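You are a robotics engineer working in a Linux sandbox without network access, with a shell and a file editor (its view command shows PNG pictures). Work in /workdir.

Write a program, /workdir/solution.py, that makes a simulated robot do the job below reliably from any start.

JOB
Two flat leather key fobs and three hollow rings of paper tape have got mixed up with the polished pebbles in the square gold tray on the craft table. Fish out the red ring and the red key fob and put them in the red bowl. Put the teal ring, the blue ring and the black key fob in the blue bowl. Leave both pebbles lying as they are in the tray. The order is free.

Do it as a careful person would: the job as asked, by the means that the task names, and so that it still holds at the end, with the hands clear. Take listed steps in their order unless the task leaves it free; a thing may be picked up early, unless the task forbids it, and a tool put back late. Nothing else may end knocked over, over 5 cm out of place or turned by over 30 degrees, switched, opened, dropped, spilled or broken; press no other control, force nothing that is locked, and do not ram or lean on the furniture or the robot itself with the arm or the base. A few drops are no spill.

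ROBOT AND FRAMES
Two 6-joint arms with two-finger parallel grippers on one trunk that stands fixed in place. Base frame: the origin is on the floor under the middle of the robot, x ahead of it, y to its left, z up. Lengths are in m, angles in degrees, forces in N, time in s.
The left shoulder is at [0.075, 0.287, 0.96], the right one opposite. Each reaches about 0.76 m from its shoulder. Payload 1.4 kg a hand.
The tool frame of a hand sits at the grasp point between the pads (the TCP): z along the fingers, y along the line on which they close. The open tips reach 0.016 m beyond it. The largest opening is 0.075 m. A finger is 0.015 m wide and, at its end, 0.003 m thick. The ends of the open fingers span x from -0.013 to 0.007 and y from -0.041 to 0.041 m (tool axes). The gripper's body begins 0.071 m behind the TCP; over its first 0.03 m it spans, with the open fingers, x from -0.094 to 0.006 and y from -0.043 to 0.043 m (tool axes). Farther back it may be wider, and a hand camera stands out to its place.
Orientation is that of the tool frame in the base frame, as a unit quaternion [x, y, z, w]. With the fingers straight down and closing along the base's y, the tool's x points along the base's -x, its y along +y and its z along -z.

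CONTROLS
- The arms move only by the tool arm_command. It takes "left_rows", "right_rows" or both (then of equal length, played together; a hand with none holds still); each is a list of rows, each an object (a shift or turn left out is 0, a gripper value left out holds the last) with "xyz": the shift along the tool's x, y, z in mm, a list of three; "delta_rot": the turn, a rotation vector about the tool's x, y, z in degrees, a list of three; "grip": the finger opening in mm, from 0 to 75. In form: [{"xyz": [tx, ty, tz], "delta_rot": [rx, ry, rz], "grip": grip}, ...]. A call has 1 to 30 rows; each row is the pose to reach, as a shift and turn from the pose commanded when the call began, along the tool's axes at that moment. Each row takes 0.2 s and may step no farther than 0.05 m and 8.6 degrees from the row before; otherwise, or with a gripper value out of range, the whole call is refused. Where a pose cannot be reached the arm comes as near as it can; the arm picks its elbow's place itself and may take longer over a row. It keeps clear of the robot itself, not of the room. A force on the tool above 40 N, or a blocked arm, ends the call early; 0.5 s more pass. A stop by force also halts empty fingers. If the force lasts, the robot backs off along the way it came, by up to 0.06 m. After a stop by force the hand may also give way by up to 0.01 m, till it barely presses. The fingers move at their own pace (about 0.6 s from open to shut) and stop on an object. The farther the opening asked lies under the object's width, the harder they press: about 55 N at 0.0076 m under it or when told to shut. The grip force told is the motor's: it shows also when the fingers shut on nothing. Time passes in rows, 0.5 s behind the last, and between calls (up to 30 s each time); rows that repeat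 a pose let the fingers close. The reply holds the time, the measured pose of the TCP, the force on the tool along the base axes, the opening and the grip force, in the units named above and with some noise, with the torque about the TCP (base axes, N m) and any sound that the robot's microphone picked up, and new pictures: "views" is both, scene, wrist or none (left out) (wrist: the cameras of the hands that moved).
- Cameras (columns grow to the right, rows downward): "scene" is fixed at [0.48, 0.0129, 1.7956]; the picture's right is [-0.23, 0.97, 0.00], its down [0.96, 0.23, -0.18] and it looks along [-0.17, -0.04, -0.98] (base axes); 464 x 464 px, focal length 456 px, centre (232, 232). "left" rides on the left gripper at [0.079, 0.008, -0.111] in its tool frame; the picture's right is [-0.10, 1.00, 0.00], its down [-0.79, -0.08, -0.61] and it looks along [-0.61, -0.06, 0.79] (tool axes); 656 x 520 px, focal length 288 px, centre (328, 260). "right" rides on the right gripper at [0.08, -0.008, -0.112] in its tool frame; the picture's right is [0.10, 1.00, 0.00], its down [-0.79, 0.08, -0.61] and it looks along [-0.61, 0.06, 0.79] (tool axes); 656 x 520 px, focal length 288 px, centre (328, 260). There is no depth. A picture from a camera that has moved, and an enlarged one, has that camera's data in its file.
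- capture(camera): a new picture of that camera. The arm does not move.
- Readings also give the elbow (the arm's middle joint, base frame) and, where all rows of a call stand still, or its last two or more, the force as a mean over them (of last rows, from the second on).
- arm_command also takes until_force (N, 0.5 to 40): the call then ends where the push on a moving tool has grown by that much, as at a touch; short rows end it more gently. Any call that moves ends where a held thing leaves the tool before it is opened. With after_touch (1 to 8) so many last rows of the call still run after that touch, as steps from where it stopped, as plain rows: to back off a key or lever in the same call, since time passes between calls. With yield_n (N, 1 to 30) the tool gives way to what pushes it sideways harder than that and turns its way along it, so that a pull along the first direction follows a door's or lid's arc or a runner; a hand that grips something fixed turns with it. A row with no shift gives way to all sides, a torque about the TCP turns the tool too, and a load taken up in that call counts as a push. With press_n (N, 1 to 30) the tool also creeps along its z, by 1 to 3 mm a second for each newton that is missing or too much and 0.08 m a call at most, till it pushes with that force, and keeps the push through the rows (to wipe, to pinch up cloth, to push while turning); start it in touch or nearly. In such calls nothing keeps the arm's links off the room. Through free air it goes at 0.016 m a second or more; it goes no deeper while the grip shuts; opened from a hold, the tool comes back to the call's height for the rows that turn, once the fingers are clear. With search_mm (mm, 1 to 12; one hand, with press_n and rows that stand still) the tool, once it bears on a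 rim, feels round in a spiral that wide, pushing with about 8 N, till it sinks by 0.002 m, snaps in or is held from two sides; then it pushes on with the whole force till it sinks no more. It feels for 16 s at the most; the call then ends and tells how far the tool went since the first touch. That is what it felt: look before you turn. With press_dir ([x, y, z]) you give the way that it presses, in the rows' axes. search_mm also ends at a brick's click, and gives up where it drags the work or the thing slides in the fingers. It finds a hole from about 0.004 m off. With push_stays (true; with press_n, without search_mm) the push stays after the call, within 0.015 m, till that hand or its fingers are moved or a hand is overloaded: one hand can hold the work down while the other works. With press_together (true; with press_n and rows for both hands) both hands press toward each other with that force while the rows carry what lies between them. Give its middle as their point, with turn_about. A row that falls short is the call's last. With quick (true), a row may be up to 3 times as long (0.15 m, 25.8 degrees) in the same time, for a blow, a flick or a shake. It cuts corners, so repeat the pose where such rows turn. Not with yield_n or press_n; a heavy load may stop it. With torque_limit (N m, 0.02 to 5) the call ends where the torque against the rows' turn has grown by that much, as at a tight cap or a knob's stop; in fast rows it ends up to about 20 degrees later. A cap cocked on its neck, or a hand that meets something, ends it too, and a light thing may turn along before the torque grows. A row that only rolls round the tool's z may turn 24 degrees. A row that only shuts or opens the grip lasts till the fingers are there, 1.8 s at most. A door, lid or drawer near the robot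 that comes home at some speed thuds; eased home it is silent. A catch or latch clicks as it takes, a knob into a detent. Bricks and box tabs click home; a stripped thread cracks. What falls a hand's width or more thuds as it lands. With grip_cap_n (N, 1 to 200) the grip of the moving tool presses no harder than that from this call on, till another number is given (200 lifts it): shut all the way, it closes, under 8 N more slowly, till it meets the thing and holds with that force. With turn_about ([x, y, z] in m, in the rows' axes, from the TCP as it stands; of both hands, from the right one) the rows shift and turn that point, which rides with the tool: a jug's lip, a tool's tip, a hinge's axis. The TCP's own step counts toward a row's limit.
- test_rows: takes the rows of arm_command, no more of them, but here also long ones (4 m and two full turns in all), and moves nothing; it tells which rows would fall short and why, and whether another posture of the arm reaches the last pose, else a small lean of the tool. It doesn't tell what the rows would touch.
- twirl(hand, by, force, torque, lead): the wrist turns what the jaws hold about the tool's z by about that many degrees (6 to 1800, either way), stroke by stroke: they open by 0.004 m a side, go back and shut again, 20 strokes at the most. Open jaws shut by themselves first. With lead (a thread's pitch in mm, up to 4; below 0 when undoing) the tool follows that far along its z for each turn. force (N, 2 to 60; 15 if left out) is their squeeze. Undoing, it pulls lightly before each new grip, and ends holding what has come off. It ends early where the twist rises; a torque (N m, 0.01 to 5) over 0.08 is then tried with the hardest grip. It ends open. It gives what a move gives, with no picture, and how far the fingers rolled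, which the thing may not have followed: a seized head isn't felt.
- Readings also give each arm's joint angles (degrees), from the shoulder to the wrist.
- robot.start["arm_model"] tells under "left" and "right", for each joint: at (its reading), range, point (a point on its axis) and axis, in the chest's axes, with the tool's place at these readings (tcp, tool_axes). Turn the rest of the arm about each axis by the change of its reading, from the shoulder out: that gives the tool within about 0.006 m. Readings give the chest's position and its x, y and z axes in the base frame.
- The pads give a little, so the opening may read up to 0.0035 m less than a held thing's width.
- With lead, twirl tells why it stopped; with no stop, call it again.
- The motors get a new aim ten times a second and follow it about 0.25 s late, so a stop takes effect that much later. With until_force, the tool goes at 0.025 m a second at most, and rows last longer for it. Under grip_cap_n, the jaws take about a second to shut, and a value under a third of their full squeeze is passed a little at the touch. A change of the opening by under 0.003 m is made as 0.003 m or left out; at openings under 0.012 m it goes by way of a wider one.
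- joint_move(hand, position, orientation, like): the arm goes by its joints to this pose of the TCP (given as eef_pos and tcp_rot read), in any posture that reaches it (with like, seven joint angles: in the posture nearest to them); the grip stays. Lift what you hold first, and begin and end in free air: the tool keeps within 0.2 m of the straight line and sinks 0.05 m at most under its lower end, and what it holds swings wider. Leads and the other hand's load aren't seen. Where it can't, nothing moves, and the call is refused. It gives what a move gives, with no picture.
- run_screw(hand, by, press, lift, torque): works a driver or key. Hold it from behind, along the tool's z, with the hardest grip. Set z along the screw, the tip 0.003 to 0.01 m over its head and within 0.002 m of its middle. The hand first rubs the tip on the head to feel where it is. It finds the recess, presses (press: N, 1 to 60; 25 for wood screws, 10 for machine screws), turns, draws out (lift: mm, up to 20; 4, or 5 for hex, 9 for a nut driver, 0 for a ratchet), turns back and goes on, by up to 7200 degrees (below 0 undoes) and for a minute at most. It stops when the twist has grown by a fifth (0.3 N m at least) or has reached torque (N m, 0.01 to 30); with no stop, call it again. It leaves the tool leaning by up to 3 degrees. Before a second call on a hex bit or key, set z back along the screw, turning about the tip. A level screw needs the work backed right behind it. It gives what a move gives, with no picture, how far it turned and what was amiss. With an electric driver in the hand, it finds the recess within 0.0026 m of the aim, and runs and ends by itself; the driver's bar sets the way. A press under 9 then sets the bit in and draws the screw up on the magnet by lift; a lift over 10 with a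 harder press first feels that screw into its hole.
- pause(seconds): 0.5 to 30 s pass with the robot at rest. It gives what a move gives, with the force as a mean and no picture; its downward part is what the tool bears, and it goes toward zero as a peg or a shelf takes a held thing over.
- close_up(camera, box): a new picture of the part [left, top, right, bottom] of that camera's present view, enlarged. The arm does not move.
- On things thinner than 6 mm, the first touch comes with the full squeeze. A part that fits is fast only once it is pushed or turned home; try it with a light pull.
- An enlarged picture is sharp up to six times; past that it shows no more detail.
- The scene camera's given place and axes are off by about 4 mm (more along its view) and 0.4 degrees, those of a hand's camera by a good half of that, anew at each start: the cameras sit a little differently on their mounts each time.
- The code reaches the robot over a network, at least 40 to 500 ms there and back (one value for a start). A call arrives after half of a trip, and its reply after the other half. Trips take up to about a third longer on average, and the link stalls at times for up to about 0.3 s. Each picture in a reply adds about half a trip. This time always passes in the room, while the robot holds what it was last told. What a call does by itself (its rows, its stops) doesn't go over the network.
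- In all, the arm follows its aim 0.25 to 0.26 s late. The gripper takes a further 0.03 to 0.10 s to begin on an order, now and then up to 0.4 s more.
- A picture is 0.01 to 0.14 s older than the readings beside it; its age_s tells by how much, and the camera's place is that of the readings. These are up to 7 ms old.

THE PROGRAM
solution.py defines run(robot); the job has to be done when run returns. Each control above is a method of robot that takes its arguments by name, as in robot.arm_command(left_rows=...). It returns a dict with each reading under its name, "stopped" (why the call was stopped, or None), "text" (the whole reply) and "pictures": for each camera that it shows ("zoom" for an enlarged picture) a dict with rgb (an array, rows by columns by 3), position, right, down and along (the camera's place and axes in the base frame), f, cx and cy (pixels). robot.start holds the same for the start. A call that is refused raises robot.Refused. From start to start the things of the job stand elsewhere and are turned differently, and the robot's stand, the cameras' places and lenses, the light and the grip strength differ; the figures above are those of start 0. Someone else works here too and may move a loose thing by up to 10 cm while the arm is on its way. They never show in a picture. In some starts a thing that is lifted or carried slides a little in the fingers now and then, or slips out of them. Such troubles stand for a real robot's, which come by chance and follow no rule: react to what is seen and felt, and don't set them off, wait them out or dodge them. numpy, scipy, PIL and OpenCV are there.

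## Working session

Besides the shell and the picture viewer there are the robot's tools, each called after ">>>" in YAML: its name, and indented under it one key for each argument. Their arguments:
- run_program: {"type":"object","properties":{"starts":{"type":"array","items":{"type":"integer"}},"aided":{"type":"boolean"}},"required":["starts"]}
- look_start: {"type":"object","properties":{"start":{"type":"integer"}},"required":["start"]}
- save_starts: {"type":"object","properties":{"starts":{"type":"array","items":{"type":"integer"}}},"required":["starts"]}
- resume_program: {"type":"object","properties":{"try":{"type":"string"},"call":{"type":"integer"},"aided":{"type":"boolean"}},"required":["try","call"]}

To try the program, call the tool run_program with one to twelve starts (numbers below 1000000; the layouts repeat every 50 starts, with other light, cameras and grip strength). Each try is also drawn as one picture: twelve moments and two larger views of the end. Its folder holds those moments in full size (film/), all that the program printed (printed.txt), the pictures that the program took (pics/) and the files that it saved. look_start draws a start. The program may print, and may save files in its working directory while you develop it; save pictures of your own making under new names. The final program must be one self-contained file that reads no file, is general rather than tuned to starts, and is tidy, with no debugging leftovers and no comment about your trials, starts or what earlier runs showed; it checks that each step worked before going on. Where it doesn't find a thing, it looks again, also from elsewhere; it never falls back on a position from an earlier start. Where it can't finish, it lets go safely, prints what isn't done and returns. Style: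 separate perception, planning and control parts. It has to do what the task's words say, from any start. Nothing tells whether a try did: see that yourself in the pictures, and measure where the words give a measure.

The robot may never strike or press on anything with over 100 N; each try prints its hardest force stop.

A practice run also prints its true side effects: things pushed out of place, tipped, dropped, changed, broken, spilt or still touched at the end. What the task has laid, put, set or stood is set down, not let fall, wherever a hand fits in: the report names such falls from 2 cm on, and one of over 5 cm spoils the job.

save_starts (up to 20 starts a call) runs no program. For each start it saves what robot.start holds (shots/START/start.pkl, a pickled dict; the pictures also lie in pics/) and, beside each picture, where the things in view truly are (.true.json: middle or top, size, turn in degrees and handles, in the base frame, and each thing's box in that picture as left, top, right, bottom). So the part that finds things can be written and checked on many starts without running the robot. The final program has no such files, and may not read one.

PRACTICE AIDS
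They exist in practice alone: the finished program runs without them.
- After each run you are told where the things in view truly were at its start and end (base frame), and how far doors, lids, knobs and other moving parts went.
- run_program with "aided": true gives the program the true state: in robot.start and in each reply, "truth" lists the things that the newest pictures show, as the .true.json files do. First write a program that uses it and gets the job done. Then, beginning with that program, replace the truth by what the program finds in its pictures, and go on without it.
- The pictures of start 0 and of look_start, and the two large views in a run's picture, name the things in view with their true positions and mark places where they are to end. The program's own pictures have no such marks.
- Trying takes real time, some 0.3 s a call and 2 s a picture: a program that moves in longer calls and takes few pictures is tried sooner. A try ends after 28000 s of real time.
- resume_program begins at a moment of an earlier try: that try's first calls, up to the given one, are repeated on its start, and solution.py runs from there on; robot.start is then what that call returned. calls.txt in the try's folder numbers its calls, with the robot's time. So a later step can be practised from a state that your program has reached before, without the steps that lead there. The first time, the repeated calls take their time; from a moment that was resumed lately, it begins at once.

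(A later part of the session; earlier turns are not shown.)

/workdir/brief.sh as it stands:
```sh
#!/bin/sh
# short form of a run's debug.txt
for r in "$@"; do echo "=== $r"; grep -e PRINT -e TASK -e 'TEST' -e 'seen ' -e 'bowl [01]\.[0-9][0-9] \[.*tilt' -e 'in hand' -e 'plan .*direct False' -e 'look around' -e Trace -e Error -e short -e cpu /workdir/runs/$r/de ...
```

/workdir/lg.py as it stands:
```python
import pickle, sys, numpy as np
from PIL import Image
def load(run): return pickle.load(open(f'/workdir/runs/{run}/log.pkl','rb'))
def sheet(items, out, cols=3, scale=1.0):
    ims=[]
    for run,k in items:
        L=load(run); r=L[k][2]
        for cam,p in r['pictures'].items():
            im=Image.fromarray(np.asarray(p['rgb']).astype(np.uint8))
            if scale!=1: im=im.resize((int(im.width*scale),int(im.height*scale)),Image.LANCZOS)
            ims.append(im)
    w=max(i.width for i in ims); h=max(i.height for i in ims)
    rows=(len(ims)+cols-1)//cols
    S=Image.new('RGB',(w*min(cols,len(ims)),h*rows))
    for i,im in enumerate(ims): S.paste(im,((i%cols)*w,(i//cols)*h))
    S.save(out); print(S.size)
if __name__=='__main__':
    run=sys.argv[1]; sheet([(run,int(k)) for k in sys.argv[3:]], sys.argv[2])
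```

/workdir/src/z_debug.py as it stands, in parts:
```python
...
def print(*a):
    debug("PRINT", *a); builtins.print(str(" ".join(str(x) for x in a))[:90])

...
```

```bash
cd /workdir; ./brief.sh 007_start8 007_start9 007_start10; grep -n -v -e '      miss' -e '      down' -e '      rise' runs/007_start9/debug.txt | sed -n 1,150p | cut -c1-170
```

```text
=== 007_start8

TASK red key fob 1 | s1.00 s0.00 <PRINT Setback: the red key fob is not where it was>
TASK red key fob 2 | s1.00 s1.00 <TEST DROP red key fob [ 0.457 -0.235  0.882]> <PRINT Setback: test drop>
TASK red key fob 3 | s1.00 s1.00 h0.67 b0.91 h0.71 b0.90
TASK red ring 1 | s0.95 s0.97 <TEST DROP red ring [ 0.528 -0.143  0.877]> <PRINT Setback: test drop>
TASK red ring 2 | s0.83 s0.85 h0.64 b1.00 h0.69 b1.00
TASK black key fob 1 | s1.00 s1.00 <TEST DROP black key fob [0.464 0.108 0.882]> <PRINT Setback: test drop>
TASK black key fob 2 | s1.00 s1.00 h0.84 b1.00 h0.32 b1.00
TASK teal ring 1 | s0.97 s0.97 <TEST DROP teal ring [0.491 0.296 0.875]> <PRINT Setback: test drop>
TASK teal ring 3 | s0.80 s0.70 <PRINT Setback: the teal ring is not where it was>
TASK teal ring 5 | s0.81 s0.70 h0.70 b0.98 h0.68 b0.98
TASK blue ring 1 | s0.96 s0.97 <TEST DROP blue ring [0.455 0.116 0.879]> <PRINT Setback: test drop>
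TASK blue ring 2 | s0.97 s0.97 h0.46 b0.98 h0.54 b0.95 <PRINT Done: all five things were set down and seen in their bowls.> <cpu 137.27550303>
=== 007_start9

TASK red key fob 1 | s1.00 s1.00 <TEST DROP red key fob [ 0.431 -0.231  0.875]> <PRINT Setback: test drop>
TASK red key fob 2 | s1.00 s1.00 h0.93 b0.91 h0.85 b0.98
TASK red ring 1 | s0.96 s0.98 <TEST DROP red ring [ 0.477 -0.125  0.876]> <PRINT Setback: test drop>
TASK red ring 2 | s0.96 s0.94 h0.64 b0.38 h0.80 b0.81 h0.69 b0.33 h0.72 b0.91 <PRINT Setback: the red ring cannot be brought to the red bowl>
TASK red ring 3 | s0.95 s0.95 h0.66 b0.98 h0.45 b0.96
TASK black key fob 1 | s0.69 <PRINT Setback: the black key fob is not where it was>
TASK black key fob 2 | s0.74 <PRINT Setback: the black key fob is not where it was>
TASK black key fob 3 | s0.82 s0.74 <PRINT Setback: the black key fob is not where it was>
TASK black key fob 4 | s0.77 s0.74 <PRINT Setback: the black key fob has left the fingers>
TASK black key fob 5 | s0.97 s0.97 <PRINT Setback: the fingers missed the black key fob>
TASK black key fob 6 | s0.97 s1.00 <PRINT Setback: the fingers missed the black key fob>
TASK black key fob 7 | s0.99 s0.94 <PRINT Setback: the fingers missed the black key fob>
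TASK black key fob 8 | s0.99 s0.98 <PRINT Setback: the fingers missed the black key fob>
TASK teal ring 1 | s0.85 s0.85 <TEST DROP teal ring [0.374 0.087 0.881]> <PRINT Setback: test drop>
TASK teal ring 2 | s0.95 s0.97 h0.34 b1.00 h0.54 b1.00
TASK blue ring 1 | s0.96 s0.95 <TEST DROP blue ring [0.445 0.241 0.883]> <PRINT Setback: test drop>
TASK blue ring 3 | <PRINT Setback: there is no way to take the blue ring>
TASK blue ring 5 | <PRINT Setback: there is no way to take the blue ring>
TASK blue ring 7 | <PRINT Setback: there is no way to take the blue ring>
TASK blue ring 9 | <PRINT Setback: there is no way to take the blue ring> <PRINT Not done: the black key fob was not seen in the blue bowl.> <PRINT Not done properly: the blue ring fell into the blue bowl and could not be set down anew.> <cpu 287.550838074>
=== 007_start10

TASK red key fob 1 | s1.00 s1.00 <TEST DROP red key fob [ 0.497 -0.216  0.873]> <PRINT Setback: test drop>
TASK red key fob 3 | s0.75 s0.73 <PRINT Setback: the red key fob is not where it was>
TASK red key fob 5 | s0.75 s0.63 h0.95 b0.92 h0.74 b0.86
TASK red ring 1 | s0.97 s0.98 <TEST DROP red ring [ 0.518 -0.17   0.873]> <PRINT Setback: test drop>
TASK red ring 2 | s0.79 s0.82 s0.59 <PRINT Setback: the red ring is not where it was>
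TASK red ring 3 | s0.98 s0.71 <PRINT Setback: the red ring is not where it was>
TASK red ring 4 | s0.70 s0.48 <PRINT Setback: the red ring is not where it was>
TASK red ring 5 | s0.57 <PRINT Setback: the red ring is not where it was>
TASK red ring 6 | s0.93 s0.75 s0.56 <PRINT Setback: the red ring is not where it was>
TASK red ring 7 | s0.49 <PRINT Setback: the red ring is not where it was>
TASK red ring 8 | s0.67 <PRINT Setback: the red ring is not where it was>
TASK black key fob 1 | s1.00 s1.00 <TEST DROP black key fob [0.525 0.246 0.888]> <PRINT Setback: test drop>
TASK black key fob 2 | s1.00 s1.00 h0.78 b1.00 h0.67 b0.98
TASK teal ring 1 | s0.96 s0.97 <TEST DROP teal ring [0.538 0.104 0.879]> <PRINT Setback: test drop>
TASK teal ring 2 | s0.98 s1.00 h0.63 b1.00 h0.60 b1.00
TASK blue ring 1 | s0.94 s0.97 <TEST DROP blue ring [0.509 0.267 0.874]> <PRINT Setback: test drop>
TASK blue ring 2 | s0.47 <PRINT Setback: the blue ring is not where it was>
TASK blue ring 3 | <PRINT Setback: there is no way to take the blue ring>
TASK blue ring 4 | <PRINT Setback: there is no way to take the blue ring>
TASK blue ring 5 | <    look around [0.686 0.537 0.823] 0.43 [0.698 0.551 0.823]> <    look around [0.534 0.301 0.84 ] 0.69 [0.575 0.32  0.834]> <    look around [0.482 0.004 0.845] 0.00 [0.498 0.009 0.802]> <    look around [0.508 0.152 0.843] 0.62 [0.527 0.265 0.835]> <PRINT Setback: the blue ring is not to be seen>
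TASK blue ring 6 | s0.41 <PRINT Setback: the blue ring is not where it was>
TASK blue ring 7 | s0.42 <PRINT Setback: the blue ring is not where it was>
TASK blue ring 8 | s0.41 <PRINT Setback: the blue ring is not where it was> <PRINT Not done: the red ring was not seen in the red bowl.> <PRINT Not done: the blue ring was not seen in the blue bowl.> <cpu 667.539261406>
3:      [log 3 ['scene'] ]
4:      [log 4 ['zoom'] ]
5:  gold tray 0.97 [ 0.4193 -0.0069  0.845 ]
6:      [log 5 ['zoom'] ]
7:  red bowl 1.00 [ 0.4289 -0.3038  0.8405]
8:      [log 6 ['zoom'] ]
9:  blue bowl 1.00 [0.4568 0.273  0.8405]
10:  red ring 1.00 [ 0.4694 -0.0572  0.812 ] tilt 0
11:  teal ring 0.88 [0.469  0.0483 0.812 ] tilt 0
12:  blue ring 1.00 [ 0.3539 -0.0075  0.812 ] tilt 0
13:  red key fob 1.00 [ 0.3994 -0.0726  0.8058] tilt 0
14:  black key fob 1.00 [0.3986 0.0581 0.8058] tilt 0
15:  pebbles [array([ 0.435, -0.004]), array([ 0.511, -0.003])]
16:TASK red key fob 1
17:    plan right direct True lean 6 closing [-1.   -0.01] width 0.040 gap 0.058 cost 0.5 of 0.5
18:      [log 8 ['right'] ]
19:    seen 1.00 [ 2.2  1.  -1.5] tilt 4
20:    support [1.   0.96 0.   0.9  1.  ] sight [1.  1.  0.  0.6 1. ] tilt 1 moved [ 0.3  0.3 -0.8]
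21:    error [-7.  -2.5  0. ] [ 1.2 -3.5  1.6] mount 0.98
22:    plan right direct True lean 6 closing [-1.   -0.01] width 0.040 gap 0.058 cost 0.5 of 0.5
28:      [log 12 ['right'] ]
29:    seen 1.00 [ 0.  -0.8  0.4] tilt 1
30:    support [1.   0.96 0.   0.71 0.9 ] sight [1.  0.8 0.  0.3 0.4] tilt 1 moved [-0.1 -0.1  0.3]
31:    error [-7.2 -1.8  0.3] [ 0.7 -3.6  1.6] mount 0.98
40:    gap 0.0394 force 8.8 at [-0.5 -0.   0.7]
41:    release cost 0.0 lean 6 closing [0. 1.] seat [  0.    0.  -35.5]
45:TEST DROP red key fob [ 0.431 -0.231  0.875]
46:PRINT Setback: test drop
50:      [log 32 ['scene'] ]
51:      [log 33 ['zoom'] ]
52:  gold tray 0.91 [ 0.4189 -0.0063  0.845 ]
53:      [log 34 ['zoom'] ]
54:  red bowl 1.00 [ 0.4288 -0.3038  0.8405]
55:      [log 35 ['zoom'] ]
56:  blue bowl 1.00 [0.4568 0.273  0.8405]
57:  red ring 1.00 [ 0.4694 -0.0571  0.812 ] tilt 0
58:  teal ring 0.89 [0.469  0.0483 0.812 ] tilt 0
59:  blue ring 1.00 [ 0.3539 -0.0075  0.812 ] tilt 0
60:      [log 36 ['zoom'] ]
61:  red key fob 1.00 [ 0.4248 -0.1976  0.8018] tilt 0
62:  black key fob 1.00 [0.3986 0.0581 0.8058] tilt 0
63:  pebbles [array([ 0.434, -0.006]), array([ 0.51 , -0.003])]
64:TASK red key fob 2
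65:    plan right direct True lean 12 closing [-0.57  0.82] width 0.040 gap 0.058 cost 3.1 of 3.1
66:      [log 38 ['right'] ]
67:    seen 1.00 [-1.4  4.5 -0.7] tilt 1
68:    support [1.   0.   0.94] sight [1.  0.  0.5] tilt 1 moved [-0.3 -0.2  1.3]
69:    error [-6.2 -7.5  3.9] [-0.2 -3.4  1.4] mount 1.00
70:    plan right direct True lean 12 closing [-0.57  0.82] width 0.040 gap 0.050 cost 3.2 of 3.2
76:      [log 42 ['right'] ]
77:    seen 1.00 [-0.1 -0.3  0.8] tilt 1
78:    support [1.   0.   0.78] sight [1.  0.  0.3] tilt 1 moved [ 0.4 -0.   0.2]
79:    error [-5.9 -7.3  3.2] [-0.  -3.6  1.4] mount 1.00
86:    gap 0.0394 force 10.6 at [ 0.9 -1.  -0.7]
87:    release cost 0.0 lean 12 closing [0. 1.] seat [  0.    0.  -35.5]
91:      [log 53 ['right'] ]
92:    in hand 0.93 [ 1.1  0.2 -1.8  0.4 -0.6  0.4] gap 0.0394
93:    bowl 0.91 [-1.3  1.7  1.2] tilt 0
94:    error [-5.1 -9.1  2.5] [-1.2 -3.7  1.5] mount 1.00
99:      [log 56 ['right'] ]
100:    in hand 0.85 [-0.3  0.   0.3  0.1  4.4 -0.1] gap 0.0394
101:    bowl 0.98 [-0.5  0.5  0.1] tilt 1
102:    error [-4.5 -9.6  2.4] [-1.5 -3.2  1.3] mount 1.00
108:    released at [ 0.4293 -0.3039  0.8084] bottom 0.8046 gap 0.0394
112:      [log 64 ['scene'] ]
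113:      [log 65 ['zoom'] ]
114:  gold tray 0.95 [ 0.4192 -0.0063  0.845 ]
115:      [log 66 ['zoom'] ]
116:  red bowl 1.00 [ 0.4288 -0.3038  0.8405]
117:      [log 67 ['zoom'] ]
118:  blue bowl 1.00 [0.4568 0.273  0.8405]
119:  red ring 1.00 [ 0.4694 -0.0571  0.812 ] tilt 0
120:  teal ring 0.88 [0.469  0.0483 0.812 ] tilt 0
121:  blue ring 1.00 [ 0.3539 -0.0075  0.812 ] tilt 0
122:  red key fob 1.00 [ 0.4292 -0.3047  0.8067] tilt 0
123:  black key fob 1.00 [0.3986 0.0581 0.8058] tilt 0
124:  pebbles [array([ 0.434, -0.006]), array([ 0.51 , -0.004])]
125:TASK red ring 1
126:    plan right direct True lean 15 closing [-0.5   0.87] width 0.044 gap 0.062 cost 0.0 of 0.2
127:      [log 69 ['right'] ]
128:    seen 0.96 [ 0.9  1.3 -0.1] tilt 0
129:    support [0.96 0.97 0.96 1.  ] sight [1.  0.9 0.8 1. ] tilt 0 moved [-0.8 -0.1 -0.1]
130:    error [-8.8 -3.2  0.1] [ 0.5 -3.7  1. ] mount 1.00
131:    plan right direct True lean 15 closing [-0.5   0.87] width 0.044 gap 0.062 cost 0.0 of 0.2
136:      [log 72 ['right'] ]
137:    seen 0.98 [-0.1 -0.9 -0.4] tilt 0
138:    support [0.98 0.98 0.9  1.  ] sight [1.  0.4 0.7 1. ] tilt 0 moved [-0.4 -0.6  0.5]
139:    error [-9.2 -2.8  0.9] [ 0.4 -3.8  0.9] mount 1.00
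147:    gap 0.0422 force 7.0 at [-1.2 -0.1  2.2]
148:    release cost 0.5 lean 15 closing [0. 1.] seat [  0.   0. -32.]
151:TEST DROP red ring [ 0.477 -0.125  0.876]
152:PRINT Setback: test drop
155:      [log 89 ['scene'] ]
156:      [log 90 ['zoom'] ]
157:  gold tray 0.94 [ 0.4191 -0.0063  0.845 ]
158:      [log 91 ['zoom'] ]
159:  red bowl 1.00 [ 0.4288 -0.3039  0.8405]
160:      [log 92 ['zoom'] ]
161:  blue bowl 1.00 [0.4568 0.273  0.8405]
162:  red ring 1.00 [ 0.4714 -0.1173  0.812 ] tilt 0
163:  teal ring 0.88 [0.469  0.0483 0.812 ] tilt 0
164:  blue ring 1.00 [ 0.3539 -0.0075  0.812 ] tilt 0
165:  red key fob 1.00 [ 0.4292 -0.3047  0.8067] tilt 0
166:  black key fob 1.00 [0.3986 0.0581 0.8058] tilt 0
167:  pebbles [array([ 0.435, -0.006]), array([ 0.51 , -0.004])]
168:TASK red ring 2
169:    plan right direct True lean 15 closing [0. 1.] width 0.044 gap 0.062 cost 1.3 of 1.5
170:      [log 94 ['right'] ]
171:    seen 0.96 [-1.2  1.5 -0.3] tilt 1
172:    support [0.96] sight [0.9] tilt 1 moved [ 0. -0. -0.]
173:    error [-7.7 -4.1  1.2] [-0.2 -3.7  0.9] mount 1.00
174:    plan right direct True lean 15 closing [0. 1.] width 0.044 gap 0.062 cost 1.3 of 1.5
179:      [log 97 ['right'] ]
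180:    seen 0.94 [-0.8  0.1 -0.3] tilt 1
181:    support [0.94] sight [0.9] tilt 0 moved [-0. -0.  0.]
182:    error [-6.8 -4.2  1.5] [-0.3 -3.6  0.9] mount 1.00
188:    gap 0.0435 force 9.0 at [0.7 1.2 1.6]
189:    release cost 0.2 lean 15 closing [0. 1.] seat [  0.   0. -32.]
193:      [log 107 ['right'] ]
194:    in hand 0.64 [ 3.5  1.3 -4.6 -0.8  1.6  0.2] gap 0.0466
195:    bowl 0.38 [ 1.  -1.1 -0.1] tilt 1
197:      [log 109 ['scene'] ]
198:      [log 110 ['zoom'] ]
199:  gold tray 0.27 [0.3358 0.0428 0.845 ]
200:      [log 111 ['zoom'] ]
201:  red bowl 1.00 [ 0.4288 -0.3039  0.8405]
202:      [log 112 ['zoom'] ]
203:  blue bowl 1.00 [0.4568 0.273  0.8405]
204:  red key fob 1.00 [ 0.4292 -0.3047  0.8068] tilt 0
205:  pebbles [array([ 0.348, -0.1  ]), array([0.452, 0.025])]
206:    release cost 0.0 lean 16 closing [0. 1.] seat [  0.   0. -32.]
208:      [log 114 ['right'] ]
209:    in hand 0.80 [-2.5  0.7  3.7 -0.2 -8.8 -0.1] gap 0.0448
210:    bowl 0.81 [ -1.8 -82.2  -5.2] tilt 2
211:    release cost 0.3 lean 8 closing [0. 1.] seat [  0.   0. -32.]
214:      [log 117 ['right'] ]
215:    in hand 0.69 [-0.2  0.6  1.1  0.2 -0.7 -0. ] gap 0.0454
216:    bowl 0.33 [-2.9  8.   0.3] tilt 0
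218:      [log 119 ['scene'] ]
219:      [log 120 ['zoom'] ]
220:  gold tray 0.22 [0.3246 0.0413 0.845 ]
221:      [log 121 ['zoom'] ]
222:  red bowl 0.97 [ 0.4233 -0.38    0.8405]
223:      [log 122 ['zoom'] ]
224:  blue bowl 1.00 [0.4568 0.273  0.8405]
225:  red key fob 1.00 [ 0.4237 -0.3799  0.8068] tilt 0
226:  pebbles [array([ 0.357, -0.101]), array([0.457, 0.044]), array([ 0.426, -0.102])]
227:    release cost 0.3 lean 7 closing [-0.34  0.94] seat [  0.   0. -32.]
229:      [log 124 ['right'] ]
230:    in hand 0.72 [ 0.9 -0.1  0.8 -1.2 -4.1  0.2] gap 0.0454
```

View /workdir/runs/007_start9/film.png

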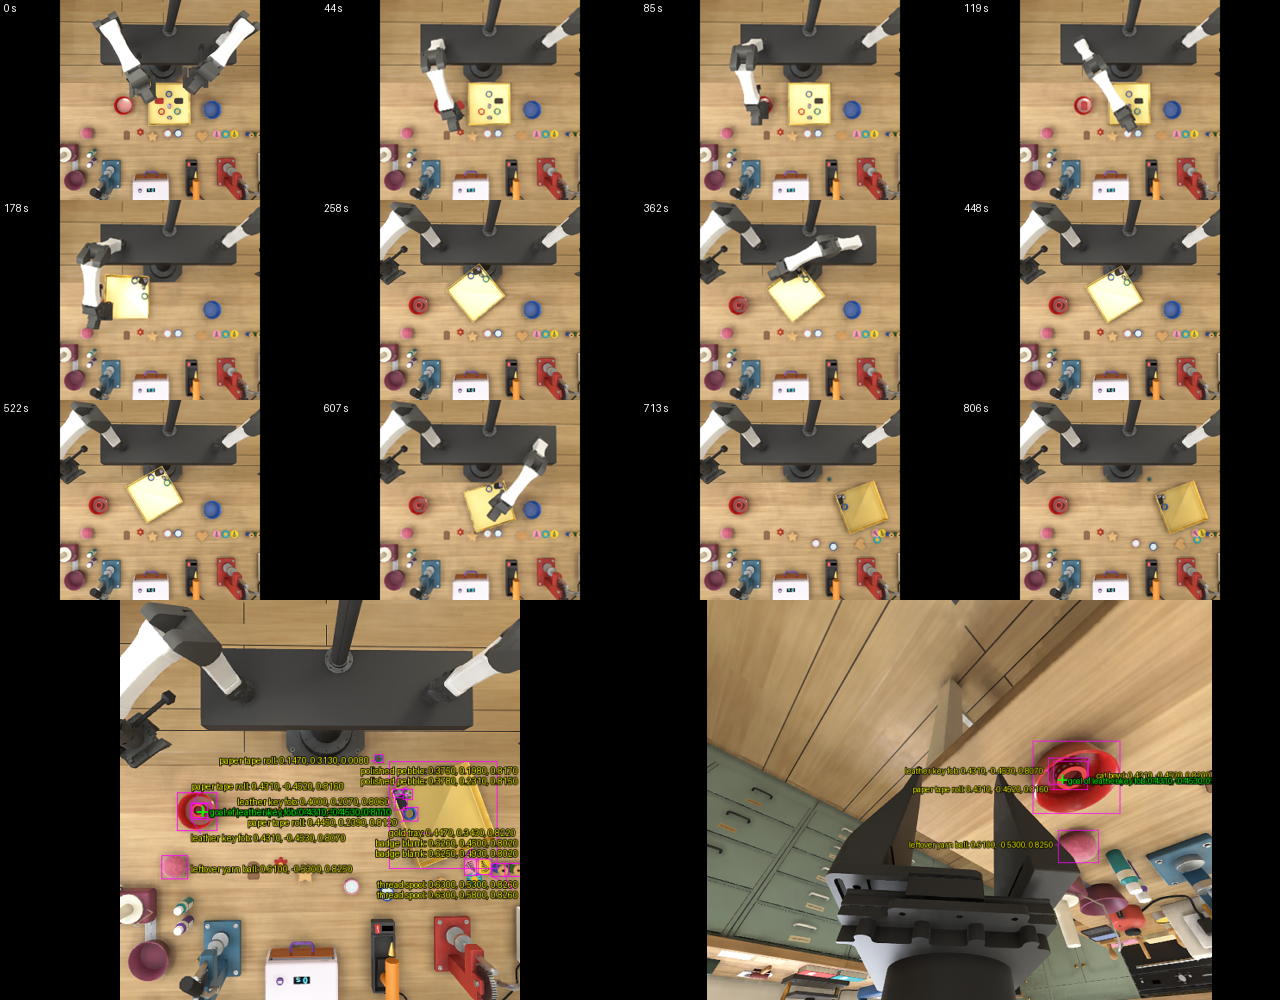

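```bash
cd /workdir && python3 lg.py 007_start9 /tmp/o1.png 90 97 107 && grep -n -v -e '      miss' -e '      down' -e '      rise' -e 'log ' runs/007_start10/debug.txt | sed -n 1,175p | cut -c1-150 | grep -v -e pebbles -e 'blue bowl' -e 'teal ring' -e 'blue ring' -e 'black key' -e 'gold tray'
```

```text
(1968, 520)
7:  red bowl 1.00 [ 0.4981 -0.2226  0.8405]
10:  red ring 0.92 [ 0.5316 -0.0457  0.812 ] tilt 0
13:  red key fob 1.00 [ 0.4618 -0.061   0.8058] tilt 0
16:TASK red key fob 1
17:    plan right direct True lean 6 closing [-1. -0.] width 0.040 gap 0.058 cost 0.5 of 0.5
19:    seen 1.00 [-6.9  5.7  1.4] tilt 1
20:    support [1.   0.94 0.23 0.69 1.  ] sight [1.  0.9 0.1 0.3 1. ] tilt 1 moved [ 0.4 -0.3 -1. ]
21:    error [ 8.1 -3.8 -2.2] [-1.6  0.6 -0. ] mount 0.98
22:    plan right direct True lean 6 closing [-1.   -0.01] width 0.040 gap 0.058 cost 0.5 of 0.5
30:    seen 1.00 [0.1 0.6 0.6] tilt 1
31:    support [1.   0.98 0.   0.8  1.  ] sight [1.  0.8 0.  0.4 0.4] tilt 1 moved [-0.2  0.3  0.1]
32:    error [ 7.6 -4.  -2.2] [-2.   0.3 -0.2] mount 0.98
42:    gap 0.0394 force 8.0 at [ 0.4 -1.5  1.4]
43:    release cost 0.0 lean 6 closing [-0.17  0.98] seat [  0.    0.  -35.5]
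47:TEST DROP red key fob [ 0.497 -0.216  0.873]
48:PRINT Setback: test drop
55:  red bowl 1.00 [ 0.4981 -0.2225  0.8405]
58:  red ring 0.92 [ 0.5316 -0.0457  0.812 ] tilt 0
61:  red key fob 0.97 [ 0.4929 -0.2088  0.8068] tilt 0
64:TASK red key fob 3
65:    plan right direct True lean 12 closing [-0.22  0.98] width 0.040 gap 0.050 cost 7.7 of 7.7
67:    seen 0.75 [ 3.8 -5.6 -0.6] tilt 1
68:    support [0.78 0.89] sight [1.  0.9] tilt 1 moved [1.3 0.3 0.6]
69:    error [ 5.3  1.5 -1.6] [-1.6  0.8  0.3] mount 0.98
70:    plan right direct True lean 15 closing [-0.25  0.97] width 0.040 gap 0.050 cost 7.3 of 7.3
76:    seen 0.73 [ 0.8 -0.8  1.1] tilt 3
77:PRINT Setback: the red key fob is not where it was
85:  red bowl 1.00 [ 0.4981 -0.2226  0.8405]
88:  red ring 0.92 [ 0.5316 -0.0457  0.812 ] tilt 0
91:  red key fob 0.97 [ 0.4929 -0.2088  0.8068] tilt 0
94:TASK red key fob 5
95:    plan right direct True lean 12 closing [-0.22  0.98] width 0.040 gap 0.050 cost 7.7 of 7.7
97:    seen 0.75 [0.6 0.  2.5] tilt 1
98:    support [0.77 0.95] sight [1.  0.9] tilt 0 moved [0.6 0.2 1.9]
99:    error [ 5.4  1.4 -0.9] [-1.5  1.3  0.3] mount 0.98
100:    plan right direct True lean 15 closing [-0.23  0.97] width 0.040 gap 0.050 cost 8.1 of 8.1
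108:    seen 0.63 [-1.   0.7 -0.6] tilt 4
109:    support [0.62 0.96] sight [0.9 0.8] tilt 4 moved [-0.5 -0.2 -0.5]
110:    error [ 6.5  0.8 -1.7] [-1.7  1.2 -0. ] mount 0.98
118:    gap 0.0397 force 4.8 at [-1.4  0.   0.6]
119:    release cost 0.0 lean 11 closing [-0.17  0.98] seat [  0.    0.  -35.5]
124:    in hand 0.95 [-1.1 -0.1  4.1  0.3  3.7 -0.1] gap 0.0397
125:    bowl 0.92 [-0.1 -2.6 -0.9] tilt 1
126:    error [ 5.2  3.3 -0. ] [-0.7  0.9  0.6] mount 0.98
132:    in hand 0.74 [ 1.   0.1 -1.9  0.3  5.8  0.2] gap 0.0397
133:    bowl 0.86 [-0.5 -0.4  1. ] tilt 1
134:    error [ 5.6  3.9 -0.3] [-1.1  1.7  0.9] mount 0.98
140:    released at [ 0.4982 -0.2226  0.8105] bottom 0.8036 gap 0.0397
149:  red bowl 1.00 [ 0.4981 -0.2225  0.8405]
152:  red ring 0.92 [ 0.5316 -0.0457  0.812 ] tilt 0
155:  red key fob 0.98 [ 0.4982 -0.2239  0.8068] tilt 0
158:TASK red ring 1
159:    plan right direct True lean 18 closing [-0.5   0.87] width 0.044 gap 0.062 cost 0.3 of 0.6
161:    seen 0.97 [ 2.  -2.3  2.1] tilt 0
162:    support [0.97 0.98 0.95 1.  ] sight [1.  0.9 0.6 1. ] tilt 1 moved [-0.5 -0.6 -0.2]
163:    error [ 5.8 -2.2 -4.7] [-1.4  0.7 -0.7] mount 1.00
164:    plan right direct True lean 18 closing [-0.5   0.87] width 0.044 gap 0.062 cost 0.3 of 0.6
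170:    seen 0.98 [ 0.7 -1.5 -0.5] tilt 0
171:    support [0.98 0.98 0.89 1.  ] sight [1.  0.4 0.5 1. ] tilt 0 moved [-0.4 -0.6  0.3]
172:    error [ 4.7 -1.2 -4.1] [-1.4  0.6 -0.9] mount 1.00
181:    gap 0.0421 force 10.9 at [-2.  -0.9  2.5]
182:    release cost 0.9 lean 18 closing [-0.17  0.98] seat [  0.   0. -32.]
185:TEST DROP red ring [ 0.518 -0.17   0.873]
186:PRINT Setback: test drop
194:  red bowl 0.91 [ 0.4981 -0.2225  0.8405]
199:  red ring 0.76 [ 0.529  -0.158   0.8226] tilt 84
202:  red key fob 0.97 [ 0.4982 -0.2239  0.8068] tilt 0
205:TASK red ring 2
206:    plan right direct True lean -3 closing [-1.  0.] width 0.045 gap 0.063 cost 15.2 of 28.7
208:    seen 0.79 [-1.   3.9 -2.7] tilt 89
209:    support [0.81 0.92] sight [0.5 0.6] tilt 88 moved [-0.2 -0.4  2.1]
210:    error [ 4.6 -0.9  3.7] [-0.3 -0.4  0. ] mount 1.00
211:    plan right direct True lean 24 closing [-0.94  0.34] width 0.044 gap 0.062 cost 12.1 of 29.4
213:    seen 0.82 [ 5.3  7.  -4.2] tilt 83
214:    support [0.68 0.7 ] sight [0.3 0.3] tilt 87 moved [ 0.3  1.5 -2.7]
215:    error [ 3.1  0.4 -0.3] [-0.1  0.4 -0.1] mount 1.00
216:    plan right direct True lean 27 closing [-0.94  0.34] width 0.044 gap 0.062 cost 13.8 of 30.5
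222:    seen 0.59 [-2.1 -7.9  4.9] tilt 89
223:PRINT Setback: the red ring is not where it was
231:  red bowl 0.91 [ 0.4981 -0.2225  0.8405]
236:  red ring 0.74 [ 0.5292 -0.158   0.8224] tilt 85
239:  red key fob 0.98 [ 0.4982 -0.2239  0.8068] tilt 0
242:TASK red ring 3
243:    plan right direct True lean -3 closing [-1.  0.] width 0.045 gap 0.063 cost 17.6 of 31.4
245:    seen 0.98 [-0.8 -0.7  0.4] tilt 88
246:    support [0.95 0.85] sight [0.6 0.5] tilt 88 moved [-0.1  0.6  0.7]
247:    error [ 4.  -0.1  4.5] [ 0.  -1.5  0.1] mount 1.00
248:    plan right direct True lean 27 closing [-0.94  0.34] width 0.044 gap 0.062 cost 15.4 of 31.8
250:    seen 0.71 [ 2.9  7.3 -5.6] tilt 83
251:PRINT Setback: the red ring is not where it was
258:  red bowl 0.91 [ 0.4981 -0.2225  0.8405]
263:  red ring 0.78 [ 0.5288 -0.1581  0.8225] tilt 83
266:  red key fob 0.97 [ 0.4982 -0.2239  0.8068] tilt 0
269:TASK red ring 4
270:    plan right direct True lean -3 closing [-1.  0.] width 0.045 gap 0.063 cost 15.5 of 29.0
272:    seen 0.70 [-18.  -22.9  28.8] tilt 83
273:    support [0.61 0.88] sight [1.  0.5] tilt 84 moved [-17.7 -20.7  26.7]
274:    error [4.9 1.1 3.2] [-0.6 -1.2  0.1] mount 1.00
275:    plan right direct True lean -3 closing [-1.  0.] width 0.044 gap 0.062 cost 9.7 of 22.6
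282:    seen 0.48 [-7.6 -8.3  8.8] tilt 74
283:PRINT Setback: the red ring is not where it was
290:  red bowl 0.92 [ 0.4981 -0.2225  0.8405]
295:  red ring 0.75 [ 0.6495 -0.1815  0.8228] tilt 80
298:  red key fob 0.98 [ 0.4982 -0.2239  0.8068] tilt 0
301:TASK red ring 5
302:    plan right direct True lean 36 closing [0.17 0.98] width 0.045 gap 0.063 cost 2.4 of 18.1
304:    seen 0.57 [ 22.5  -5.5 -17.4] tilt 70
305:PRINT Setback: the red ring is not where it was
311:  red bowl 0.92 [ 0.4981 -0.2225  0.8405]
316:  red ring 0.80 [ 0.5289 -0.1582  0.8226] tilt 83
319:  red key fob 0.97 [ 0.4982 -0.2239  0.8068] tilt 0
322:TASK red ring 6
323:    plan right direct True lean -3 closing [-1.  0.] width 0.045 gap 0.063 cost 17.5 of 31.4
325:    seen 0.93 [-0.8 -0.3 -0.3] tilt 89
326:    support [0.93 0.82] sight [0.6 0.5] tilt 88 moved [0.3 0.8 0.6]
327:    error [ 4.2 -0.5  5.1] [ 0.2 -1.6  0. ] mount 1.00
328:    plan right direct True lean 27 closing [-0.94  0.34] width 0.044 gap 0.062 cost 14.4 of 30.7
330:    seen 0.75 [ 2.   5.8 -4.8] tilt 84
331:    support [0.68 0.62] sight [0.3 0.3] tilt 87 moved [-0.1  0.9 -2. ]
332:    error [ 3.   1.5 -1.6] [-0.5  0.7 -0.1] mount 1.00
333:    plan right direct True lean 27 closing [-0.94  0.34] width 0.044 gap 0.062 cost 15.3 of 32.0
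```

View /tmp/o1.png

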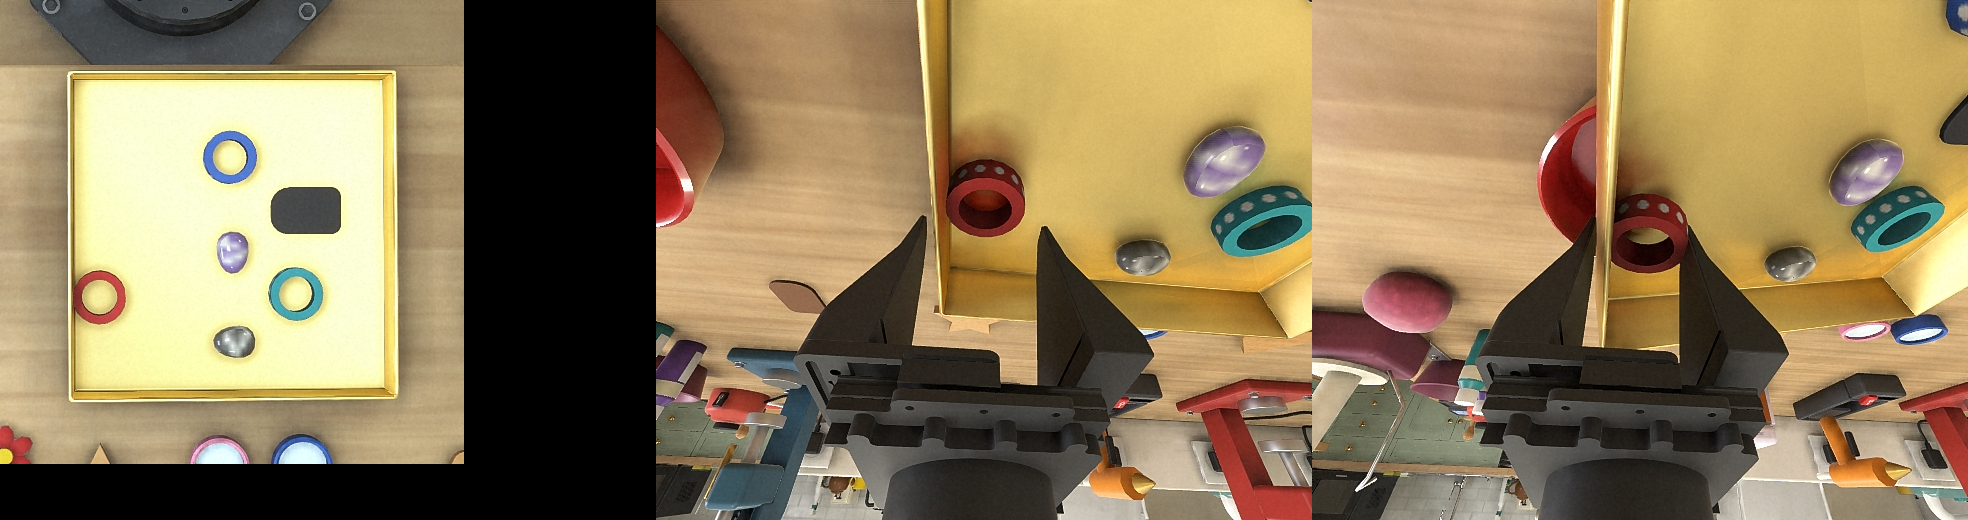

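```bash
cd /workdir && grep -n -v -e '      miss' -e '      down' -e '      rise' runs/007_start10/debug.txt | grep -e 'log' -e TASK -e 'ring 0' -e seen -e plan -e PRINT | awk '/TASK red ring 2/{p=1} p' | tr -s ' ' | cut -c1-110 | sed -n '1,14p'; echo ...; grep -n -v -e '      miss' -e '      down' -e '      rise' runs/007_start10/debug.txt | awk '/TEST DROP blue ring/{p=1} p' | tr -s ' ' | cut -c1-110 | sed -n '1,50p'; echo; grep -v -e '      miss' -e '      down' -e '      rise' runs/007_start8/debug.txt | awk '/TEST DROP teal ring/{p=1} p' | grep -e log -e 'teal' -e plan -e seen -e gap -e releas| tr -s ' ' | cut -c1-110 | sed -n '1,40p'
```

```text
205:TASK red ring 2
206: plan right direct True lean -3 closing [-1. 0.] width 0.045 gap 0.063 cost 15.2 of 28.7
207: [log 113 ['right'] ]
208: seen 0.79 [-1. 3.9 -2.7] tilt 89
211: plan right direct True lean 24 closing [-0.94 0.34] width 0.044 gap 0.062 cost 12.1 of 29.4
212: [log 115 ['right'] ]
213: seen 0.82 [ 5.3 7. -4.2] tilt 83
216: plan right direct True lean 27 closing [-0.94 0.34] width 0.044 gap 0.062 cost 13.8 of 30.5
221: [log 118 ['right'] ]
222: seen 0.59 [-2.1 -7.9 4.9] tilt 89
223:PRINT Setback: the red ring is not where it was
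227: [log 122 ['scene'] ]
228: [log 123 ['zoom'] ]
230: [log 124 ['zoom'] ]
...
660:TEST DROP blue ring [0.509 0.267 0.874]
661:PRINT Setback: test drop
664: [log 356 ['scene'] ]
665: [log 357 ['zoom'] ]
666: gold tray 1.00 [0.4816 0.0037 0.845 ]
667: [log 358 ['zoom'] ]
668: red bowl 0.91 [ 0.4981 -0.2225 0.8405]
669: [log 359 ['zoom'] ]
670: blue bowl 1.00 [0.534 0.301 0.8405]
671: [log 360 ['zoom'] ]
672: [log 361 ['zoom'] ]
673: red ring 0.76 [ 0.5289 -0.1582 0.8224] tilt 84
674: teal ring 0.72 [0.5607 0.3016 0.813 ] tilt 0
675: [log 362 ['zoom'] ]
676: [log 363 ['zoom'] ]
677: [log 364 ['zoom'] ]
678: [log 365 ['zoom'] ]
679: [log 366 ['zoom'] ]
680: [log 367 ['zoom'] ]
681: [log 368 ['zoom'] ]
682: [log 369 ['zoom'] ]
683: blue ring 0.62 [0.6743 0.5352 0.8231] tilt 65
684: red key fob 0.97 [ 0.4982 -0.2239 0.8068] tilt 0
685: black key fob 0.56 [0.5202 0.2907 0.8068] tilt 0
686: pebbles [array([0.572, 0.007]), array([0.496, 0.008])]
687:TASK blue ring 2
688: plan left direct True lean 42 closing [0. 1.] width 0.044 gap 0.062 cost 5.5 of 28.7
689: [log 371 ['left'] ]
690: seen 0.47 [36.7 11.2 -0.3] tilt 90
691:PRINT Setback: the blue ring is not where it was
693: [log 373 ['scene'] ]
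694: [log 374 ['zoom'] ]
695: gold tray 1.00 [0.4816 0.0037 0.845 ]
696: [log 375 ['zoom'] ]
697: red bowl 0.91 [ 0.4981 -0.2225 0.8405]
698: [log 376 ['zoom'] ]
699: blue bowl 1.00 [0.534 0.301 0.8405]
700: [log 377 ['zoom'] ]
701: [log 378 ['zoom'] ]
702: red ring 0.67 [ 0.6498 -0.1814 0.8228] tilt 81
703: teal ring 0.70 [0.5608 0.3017 0.813 ] tilt 0
704: [log 379 ['zoom'] ]
705: [log 380 ['zoom'] ]
706: [log 381 ['zoom'] ]
707: [log 382 ['zoom'] ]
708: [log 383 ['zoom'] ]
709: [log 384 ['zoom'] ]
710: [log 385 ['zoom'] ]
711: [log 386 ['zoom'] ]
712: blue ring 0.64 [0.6862 0.5374 0.8231] tilt 76

TEST DROP teal ring [0.491 0.296 0.875]
 [log 224 ['scene'] ]
 [log 225 ['zoom'] ]
 [log 226 ['zoom'] ]
 [log 227 ['zoom'] ]
 [log 228 ['zoom'] ]
 [log 229 ['zoom'] ]
 teal ring 0.86 [0.4917 0.2905 0.8159] tilt 8
TASK teal ring 3
 plan left direct True lean 33 closing [0.5 0.87] width 0.044 gap 0.054 cost 6.2 of 7.6
 [log 231 ['left'] ]
 seen 0.80 [ 8.1 0.8 -0.9] tilt 9
 plan left direct True lean 33 closing [0.5 0.87] width 0.044 gap 0.054 cost 6.3 of 7.7
 [log 234 ['left'] ]
 seen 0.70 [-2. 1.9 4. ] tilt 5
PRINT Setback: the teal ring is not where it was
 [log 237 ['scene'] ]
 [log 238 ['zoom'] ]
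 [log 239 ['zoom'] ]
 [log 240 ['zoom'] ]
 [log 241 ['zoom'] ]
 [log 242 ['zoom'] ]
 teal ring 0.86 [0.4917 0.2905 0.816 ] tilt 8
TASK teal ring 5
 plan left direct True lean 33 closing [0.5 0.87] width 0.044 gap 0.054 cost 6.1 of 7.5
 [log 244 ['left'] ]
 seen 0.81 [-0. 0.5 1. ] tilt 8
 plan left direct True lean 33 closing [0.5 0.87] width 0.044 gap 0.054 cost 6.1 of 7.5
 [log 247 ['left'] ]
 seen 0.70 [-2.4 1.9 3.4] tilt 4
 gap 0.0427 force 10.6 at [-1. -0.1 0.4]
 release cost 1.5 lean 31 closing [0. 1.] seat [ 24.5 0.1 -32. ]
 [log 258 ['left'] ]
 in hand 0.70 [ 0. -0.2 5.6 1.3 4.1 -1.1] gap 0.0427
 [log 262 ['left'] ]
 in hand 0.68 [ 0.2 -0.1 -0.4 0.4 -0. -0.3] gap 0.0427
 released at [0.492 0.3005 0.8193] bottom 0.8076 gap 0.0425
 [log 271 ['scene'] ]
 [log 272 ['zoom'] ]
 [log 273 ['zoom'] ]
```

```bash
cd /workdir && python3 - <<'EOF'
from lg import *
sheet([('007_start10',k) for k in (123,124,113,118,359,360)],'/tmp/o1.png',3)
sheet([('007_start8',k) for k in (228,231,234,258)]+[('007_start10',35),('007_start10',48)],'/tmp/o2.png',3)
L=load('007_start10'); print([(k,list(l[2]['pictures'])) for k,l in enumerate(L[:70]) if l[2].get('pictures')])
EOF
```

```text
(1968, 1040)
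(1968, 1040)
[(0, ['scene', 'right', 'left']), (3, ['scene']), (4, ['zoom']), (5, ['zoom']), (6, ['zoom']), (8, ['right']), (13, ['right']), (33, ['scene']), (34, ['zoom']), (35, ['zoom']), (36, ['zoom']), (38, ['right']), (41, ['right']), (45, ['scene']), (46, ['zoom']), (47, ['zoom']), (48, ['zoom']), (50, ['right']), (55, ['right']), (67, ['right'])]
```

View /tmp/o1.png

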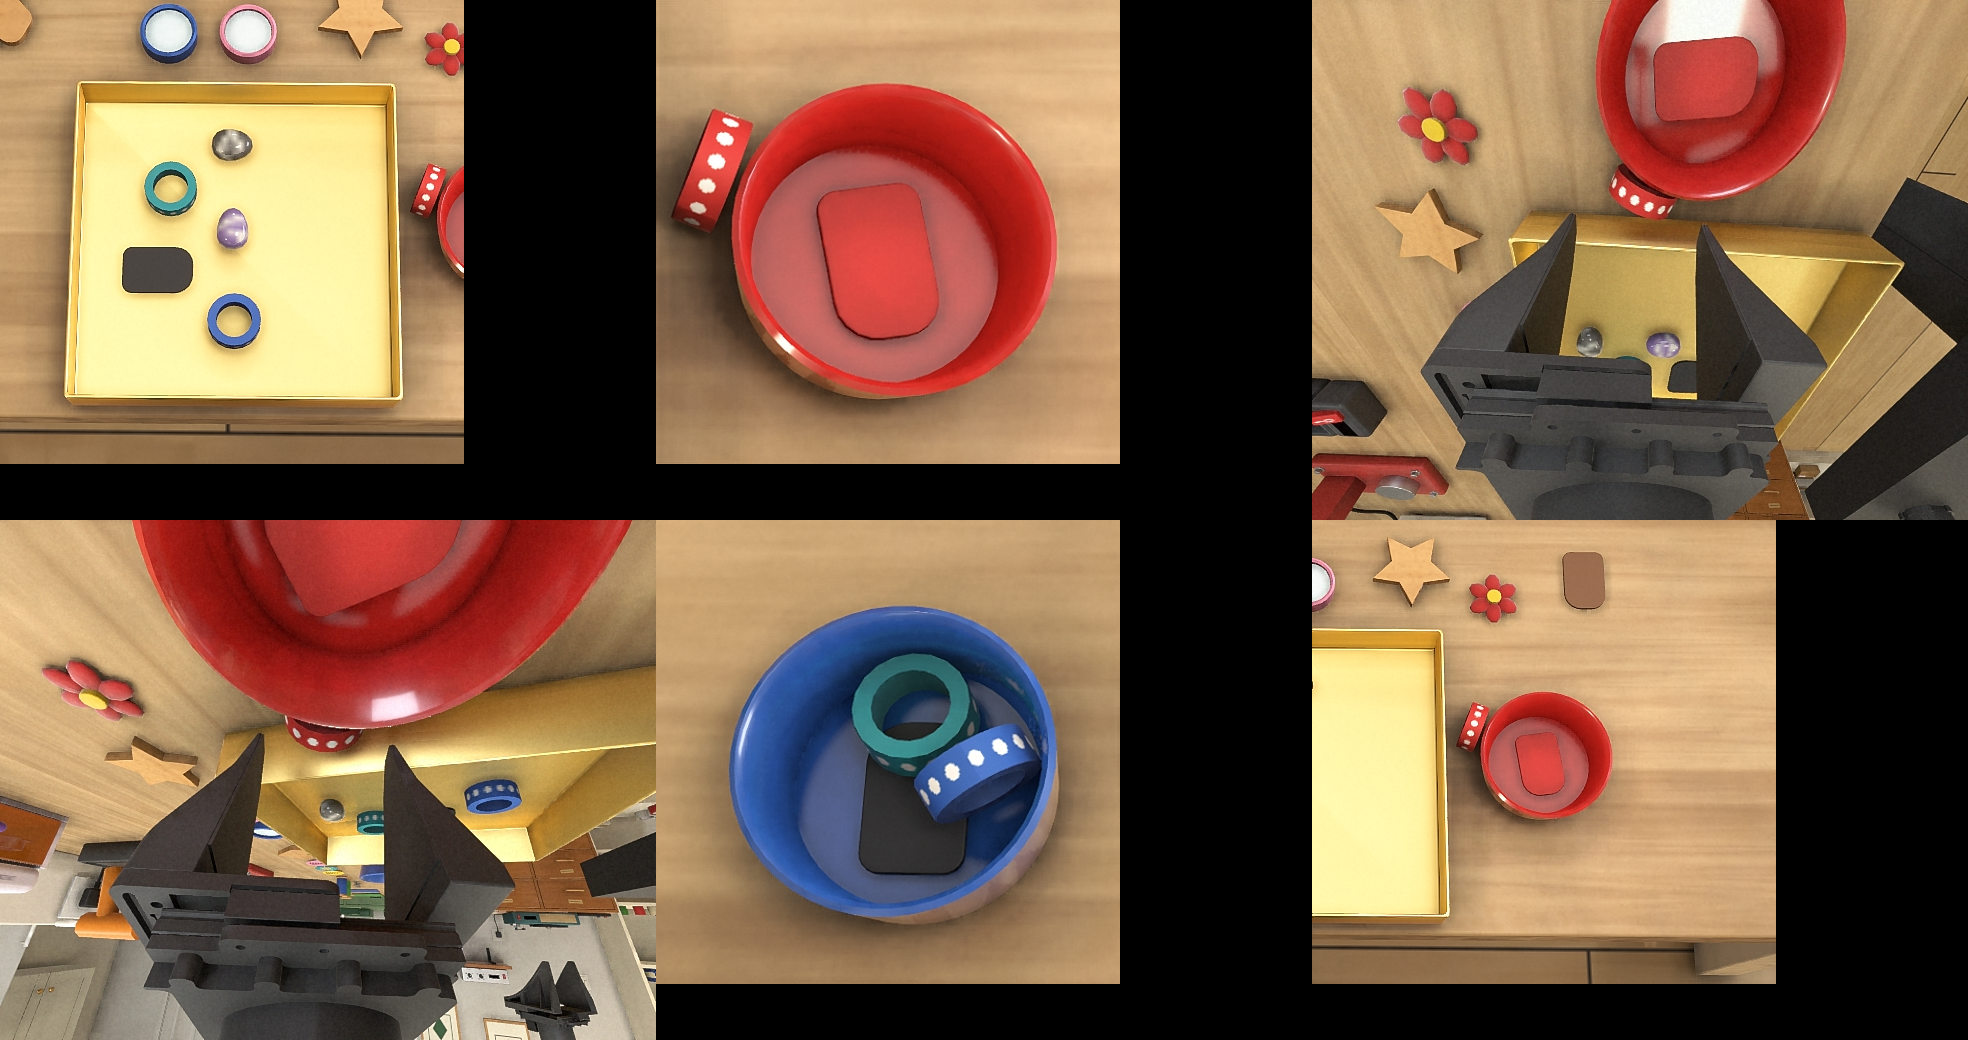

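```bash
cd /workdir && python3 - <<'EOF'
from lg import *
import numpy as np
L=load('007_start10')
for k in list(range(18,32))+list(range(55,82)):
    n,kw,r=L[k]
    if n!='arm_command': continue
    rows=kw.get('right_rows') or []
    print(k,round(r['clock'],1),len(rows),rows[-1].get('grip') if rows else None,np.round(r['right_eef_pos'],3),r['right_finger_gap'],r['right_gripper_force'],[l for l in r['text'].splitlines() if 'sound' in l or 'heard' in l or 'thud' in l])
sheet([('007_start10',k) for k in (38,55,67)]+[('007_start10',[k for k in range(68,80) if L[k][2].get('pictures')][0])],'/tmp/o2.png',2)
EOF
ls runs/007_start10 runs/007_start10/film
```

```text
18 32.4 2 None [ 0.454 -0.056  0.822] 0.0581 0.1 []
19 33.7 2 None [ 0.454 -0.056  0.822] 0.0578 0.0 []
20 35.0 2 None [ 0.454 -0.056  0.821] 0.0578 0.0 []
21 36.3 2 None [ 0.454 -0.056  0.821] 0.0578 0.0 []
22 38.8 1 0.0 [ 0.454 -0.056  0.822] 0.0394 7.7 []
23 40.1 2 None [ 0.454 -0.056  0.822] 0.0394 8.0 []
24 42.5 6 None [ 0.452 -0.059  0.871] 0.0394 7.5 []
25 43.9 2 None [ 0.451 -0.061  0.881] 0.0394 7.7 []
26 47.4 13 None [ 0.489 -0.212  0.876] 0.0394 7.8 []
27 48.9 1 51.4 [ 0.488 -0.212  0.876] 0.0516 0.1 []
28 53.0 1 0.0 [ 0.489 -0.212  0.877] 0.0 0.2 []
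29 54.7 4 None [ 0.489 -0.212  0.877] 0.0 0.5 []
30 56.0 1 20.0 [ 0.488 -0.213  0.877] 0.02 0.1 []
31 57.4 2 None [ 0.488 -0.212  0.891] 0.02 0.1 []
55 107.7 1 None [ 0.482 -0.21   0.845] 0.05 0.1 []
56 112.1 4 None [ 0.486 -0.21   0.839] 0.05 0.1 []
57 113.7 3 None [ 0.484 -0.21   0.828] 0.05 0.2 []
58 115.2 3 None [ 0.484 -0.211  0.823] 0.05 0.1 []
59 116.5 2 None [ 0.484 -0.21   0.823] 0.05 0.1 []
60 117.8 2 None [ 0.484 -0.21   0.823] 0.05 0.0 []
61 119.1 2 None [ 0.484 -0.21   0.823] 0.05 0.2 []
62 121.1 1 0.0 [ 0.485 -0.21   0.823] 0.0397 6.0 []
63 122.4 2 None [ 0.485 -0.21   0.823] 0.0397 4.8 []
64 124.8 6 None [ 0.483 -0.21   0.874] 0.0397 5.1 []
65 126.1 2 None [ 0.483 -0.211  0.88 ] 0.0397 5.5 []
66 127.4 2 None [ 0.492 -0.22   0.884] 0.0397 5.4 []
67 128.5 1 None [ 0.492 -0.22   0.884] 0.0397 6.0 []
68 130.1 2 None [ 0.49  -0.227  0.873] 0.0397 5.6 []
69 131.6 3 None [ 0.49  -0.227  0.852] 0.0397 5.4 []
70 132.7 1 None [ 0.49  -0.227  0.852] 0.0397 5.8 []
71 134.7 4 None [ 0.493 -0.228  0.845] 0.0397 5.2 []
72 136.4 4 None [ 0.492 -0.227  0.834] 0.0397 5.0 []
73 137.7 2 None [ 0.492 -0.226  0.832] 0.0397 4.9 []
74 139.2 3 None [ 0.491 -0.227  0.826] 0.0397 5.3 []
75 140.5 1 49.7 [ 0.491 -0.226  0.825] 0.0497 0.2 []
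76 142.6 6 None [ 0.489 -0.227  0.884] 0.0497 0.0 []
77 143.8 2 None [ 0.487 -0.228  0.89 ] 0.0497 0.0 []
78 147.2 12 None [ 0.223 -0.506  0.997] 0.0497 0.0 []
(1312, 1040)
runs/007_start10:
calls.txt
debug.txt
film
film.png
log.pkl
pics
printed.txt
solution.py

runs/007_start10/film:
00_0s.png
01_44s.png
02_119s.png
03_190s.png
04_366s.png
05_504s.png
06_647s.png
07_762s.png
08_954s.png
09_1111s.png
10_1314s.png
11_1365s.png
```

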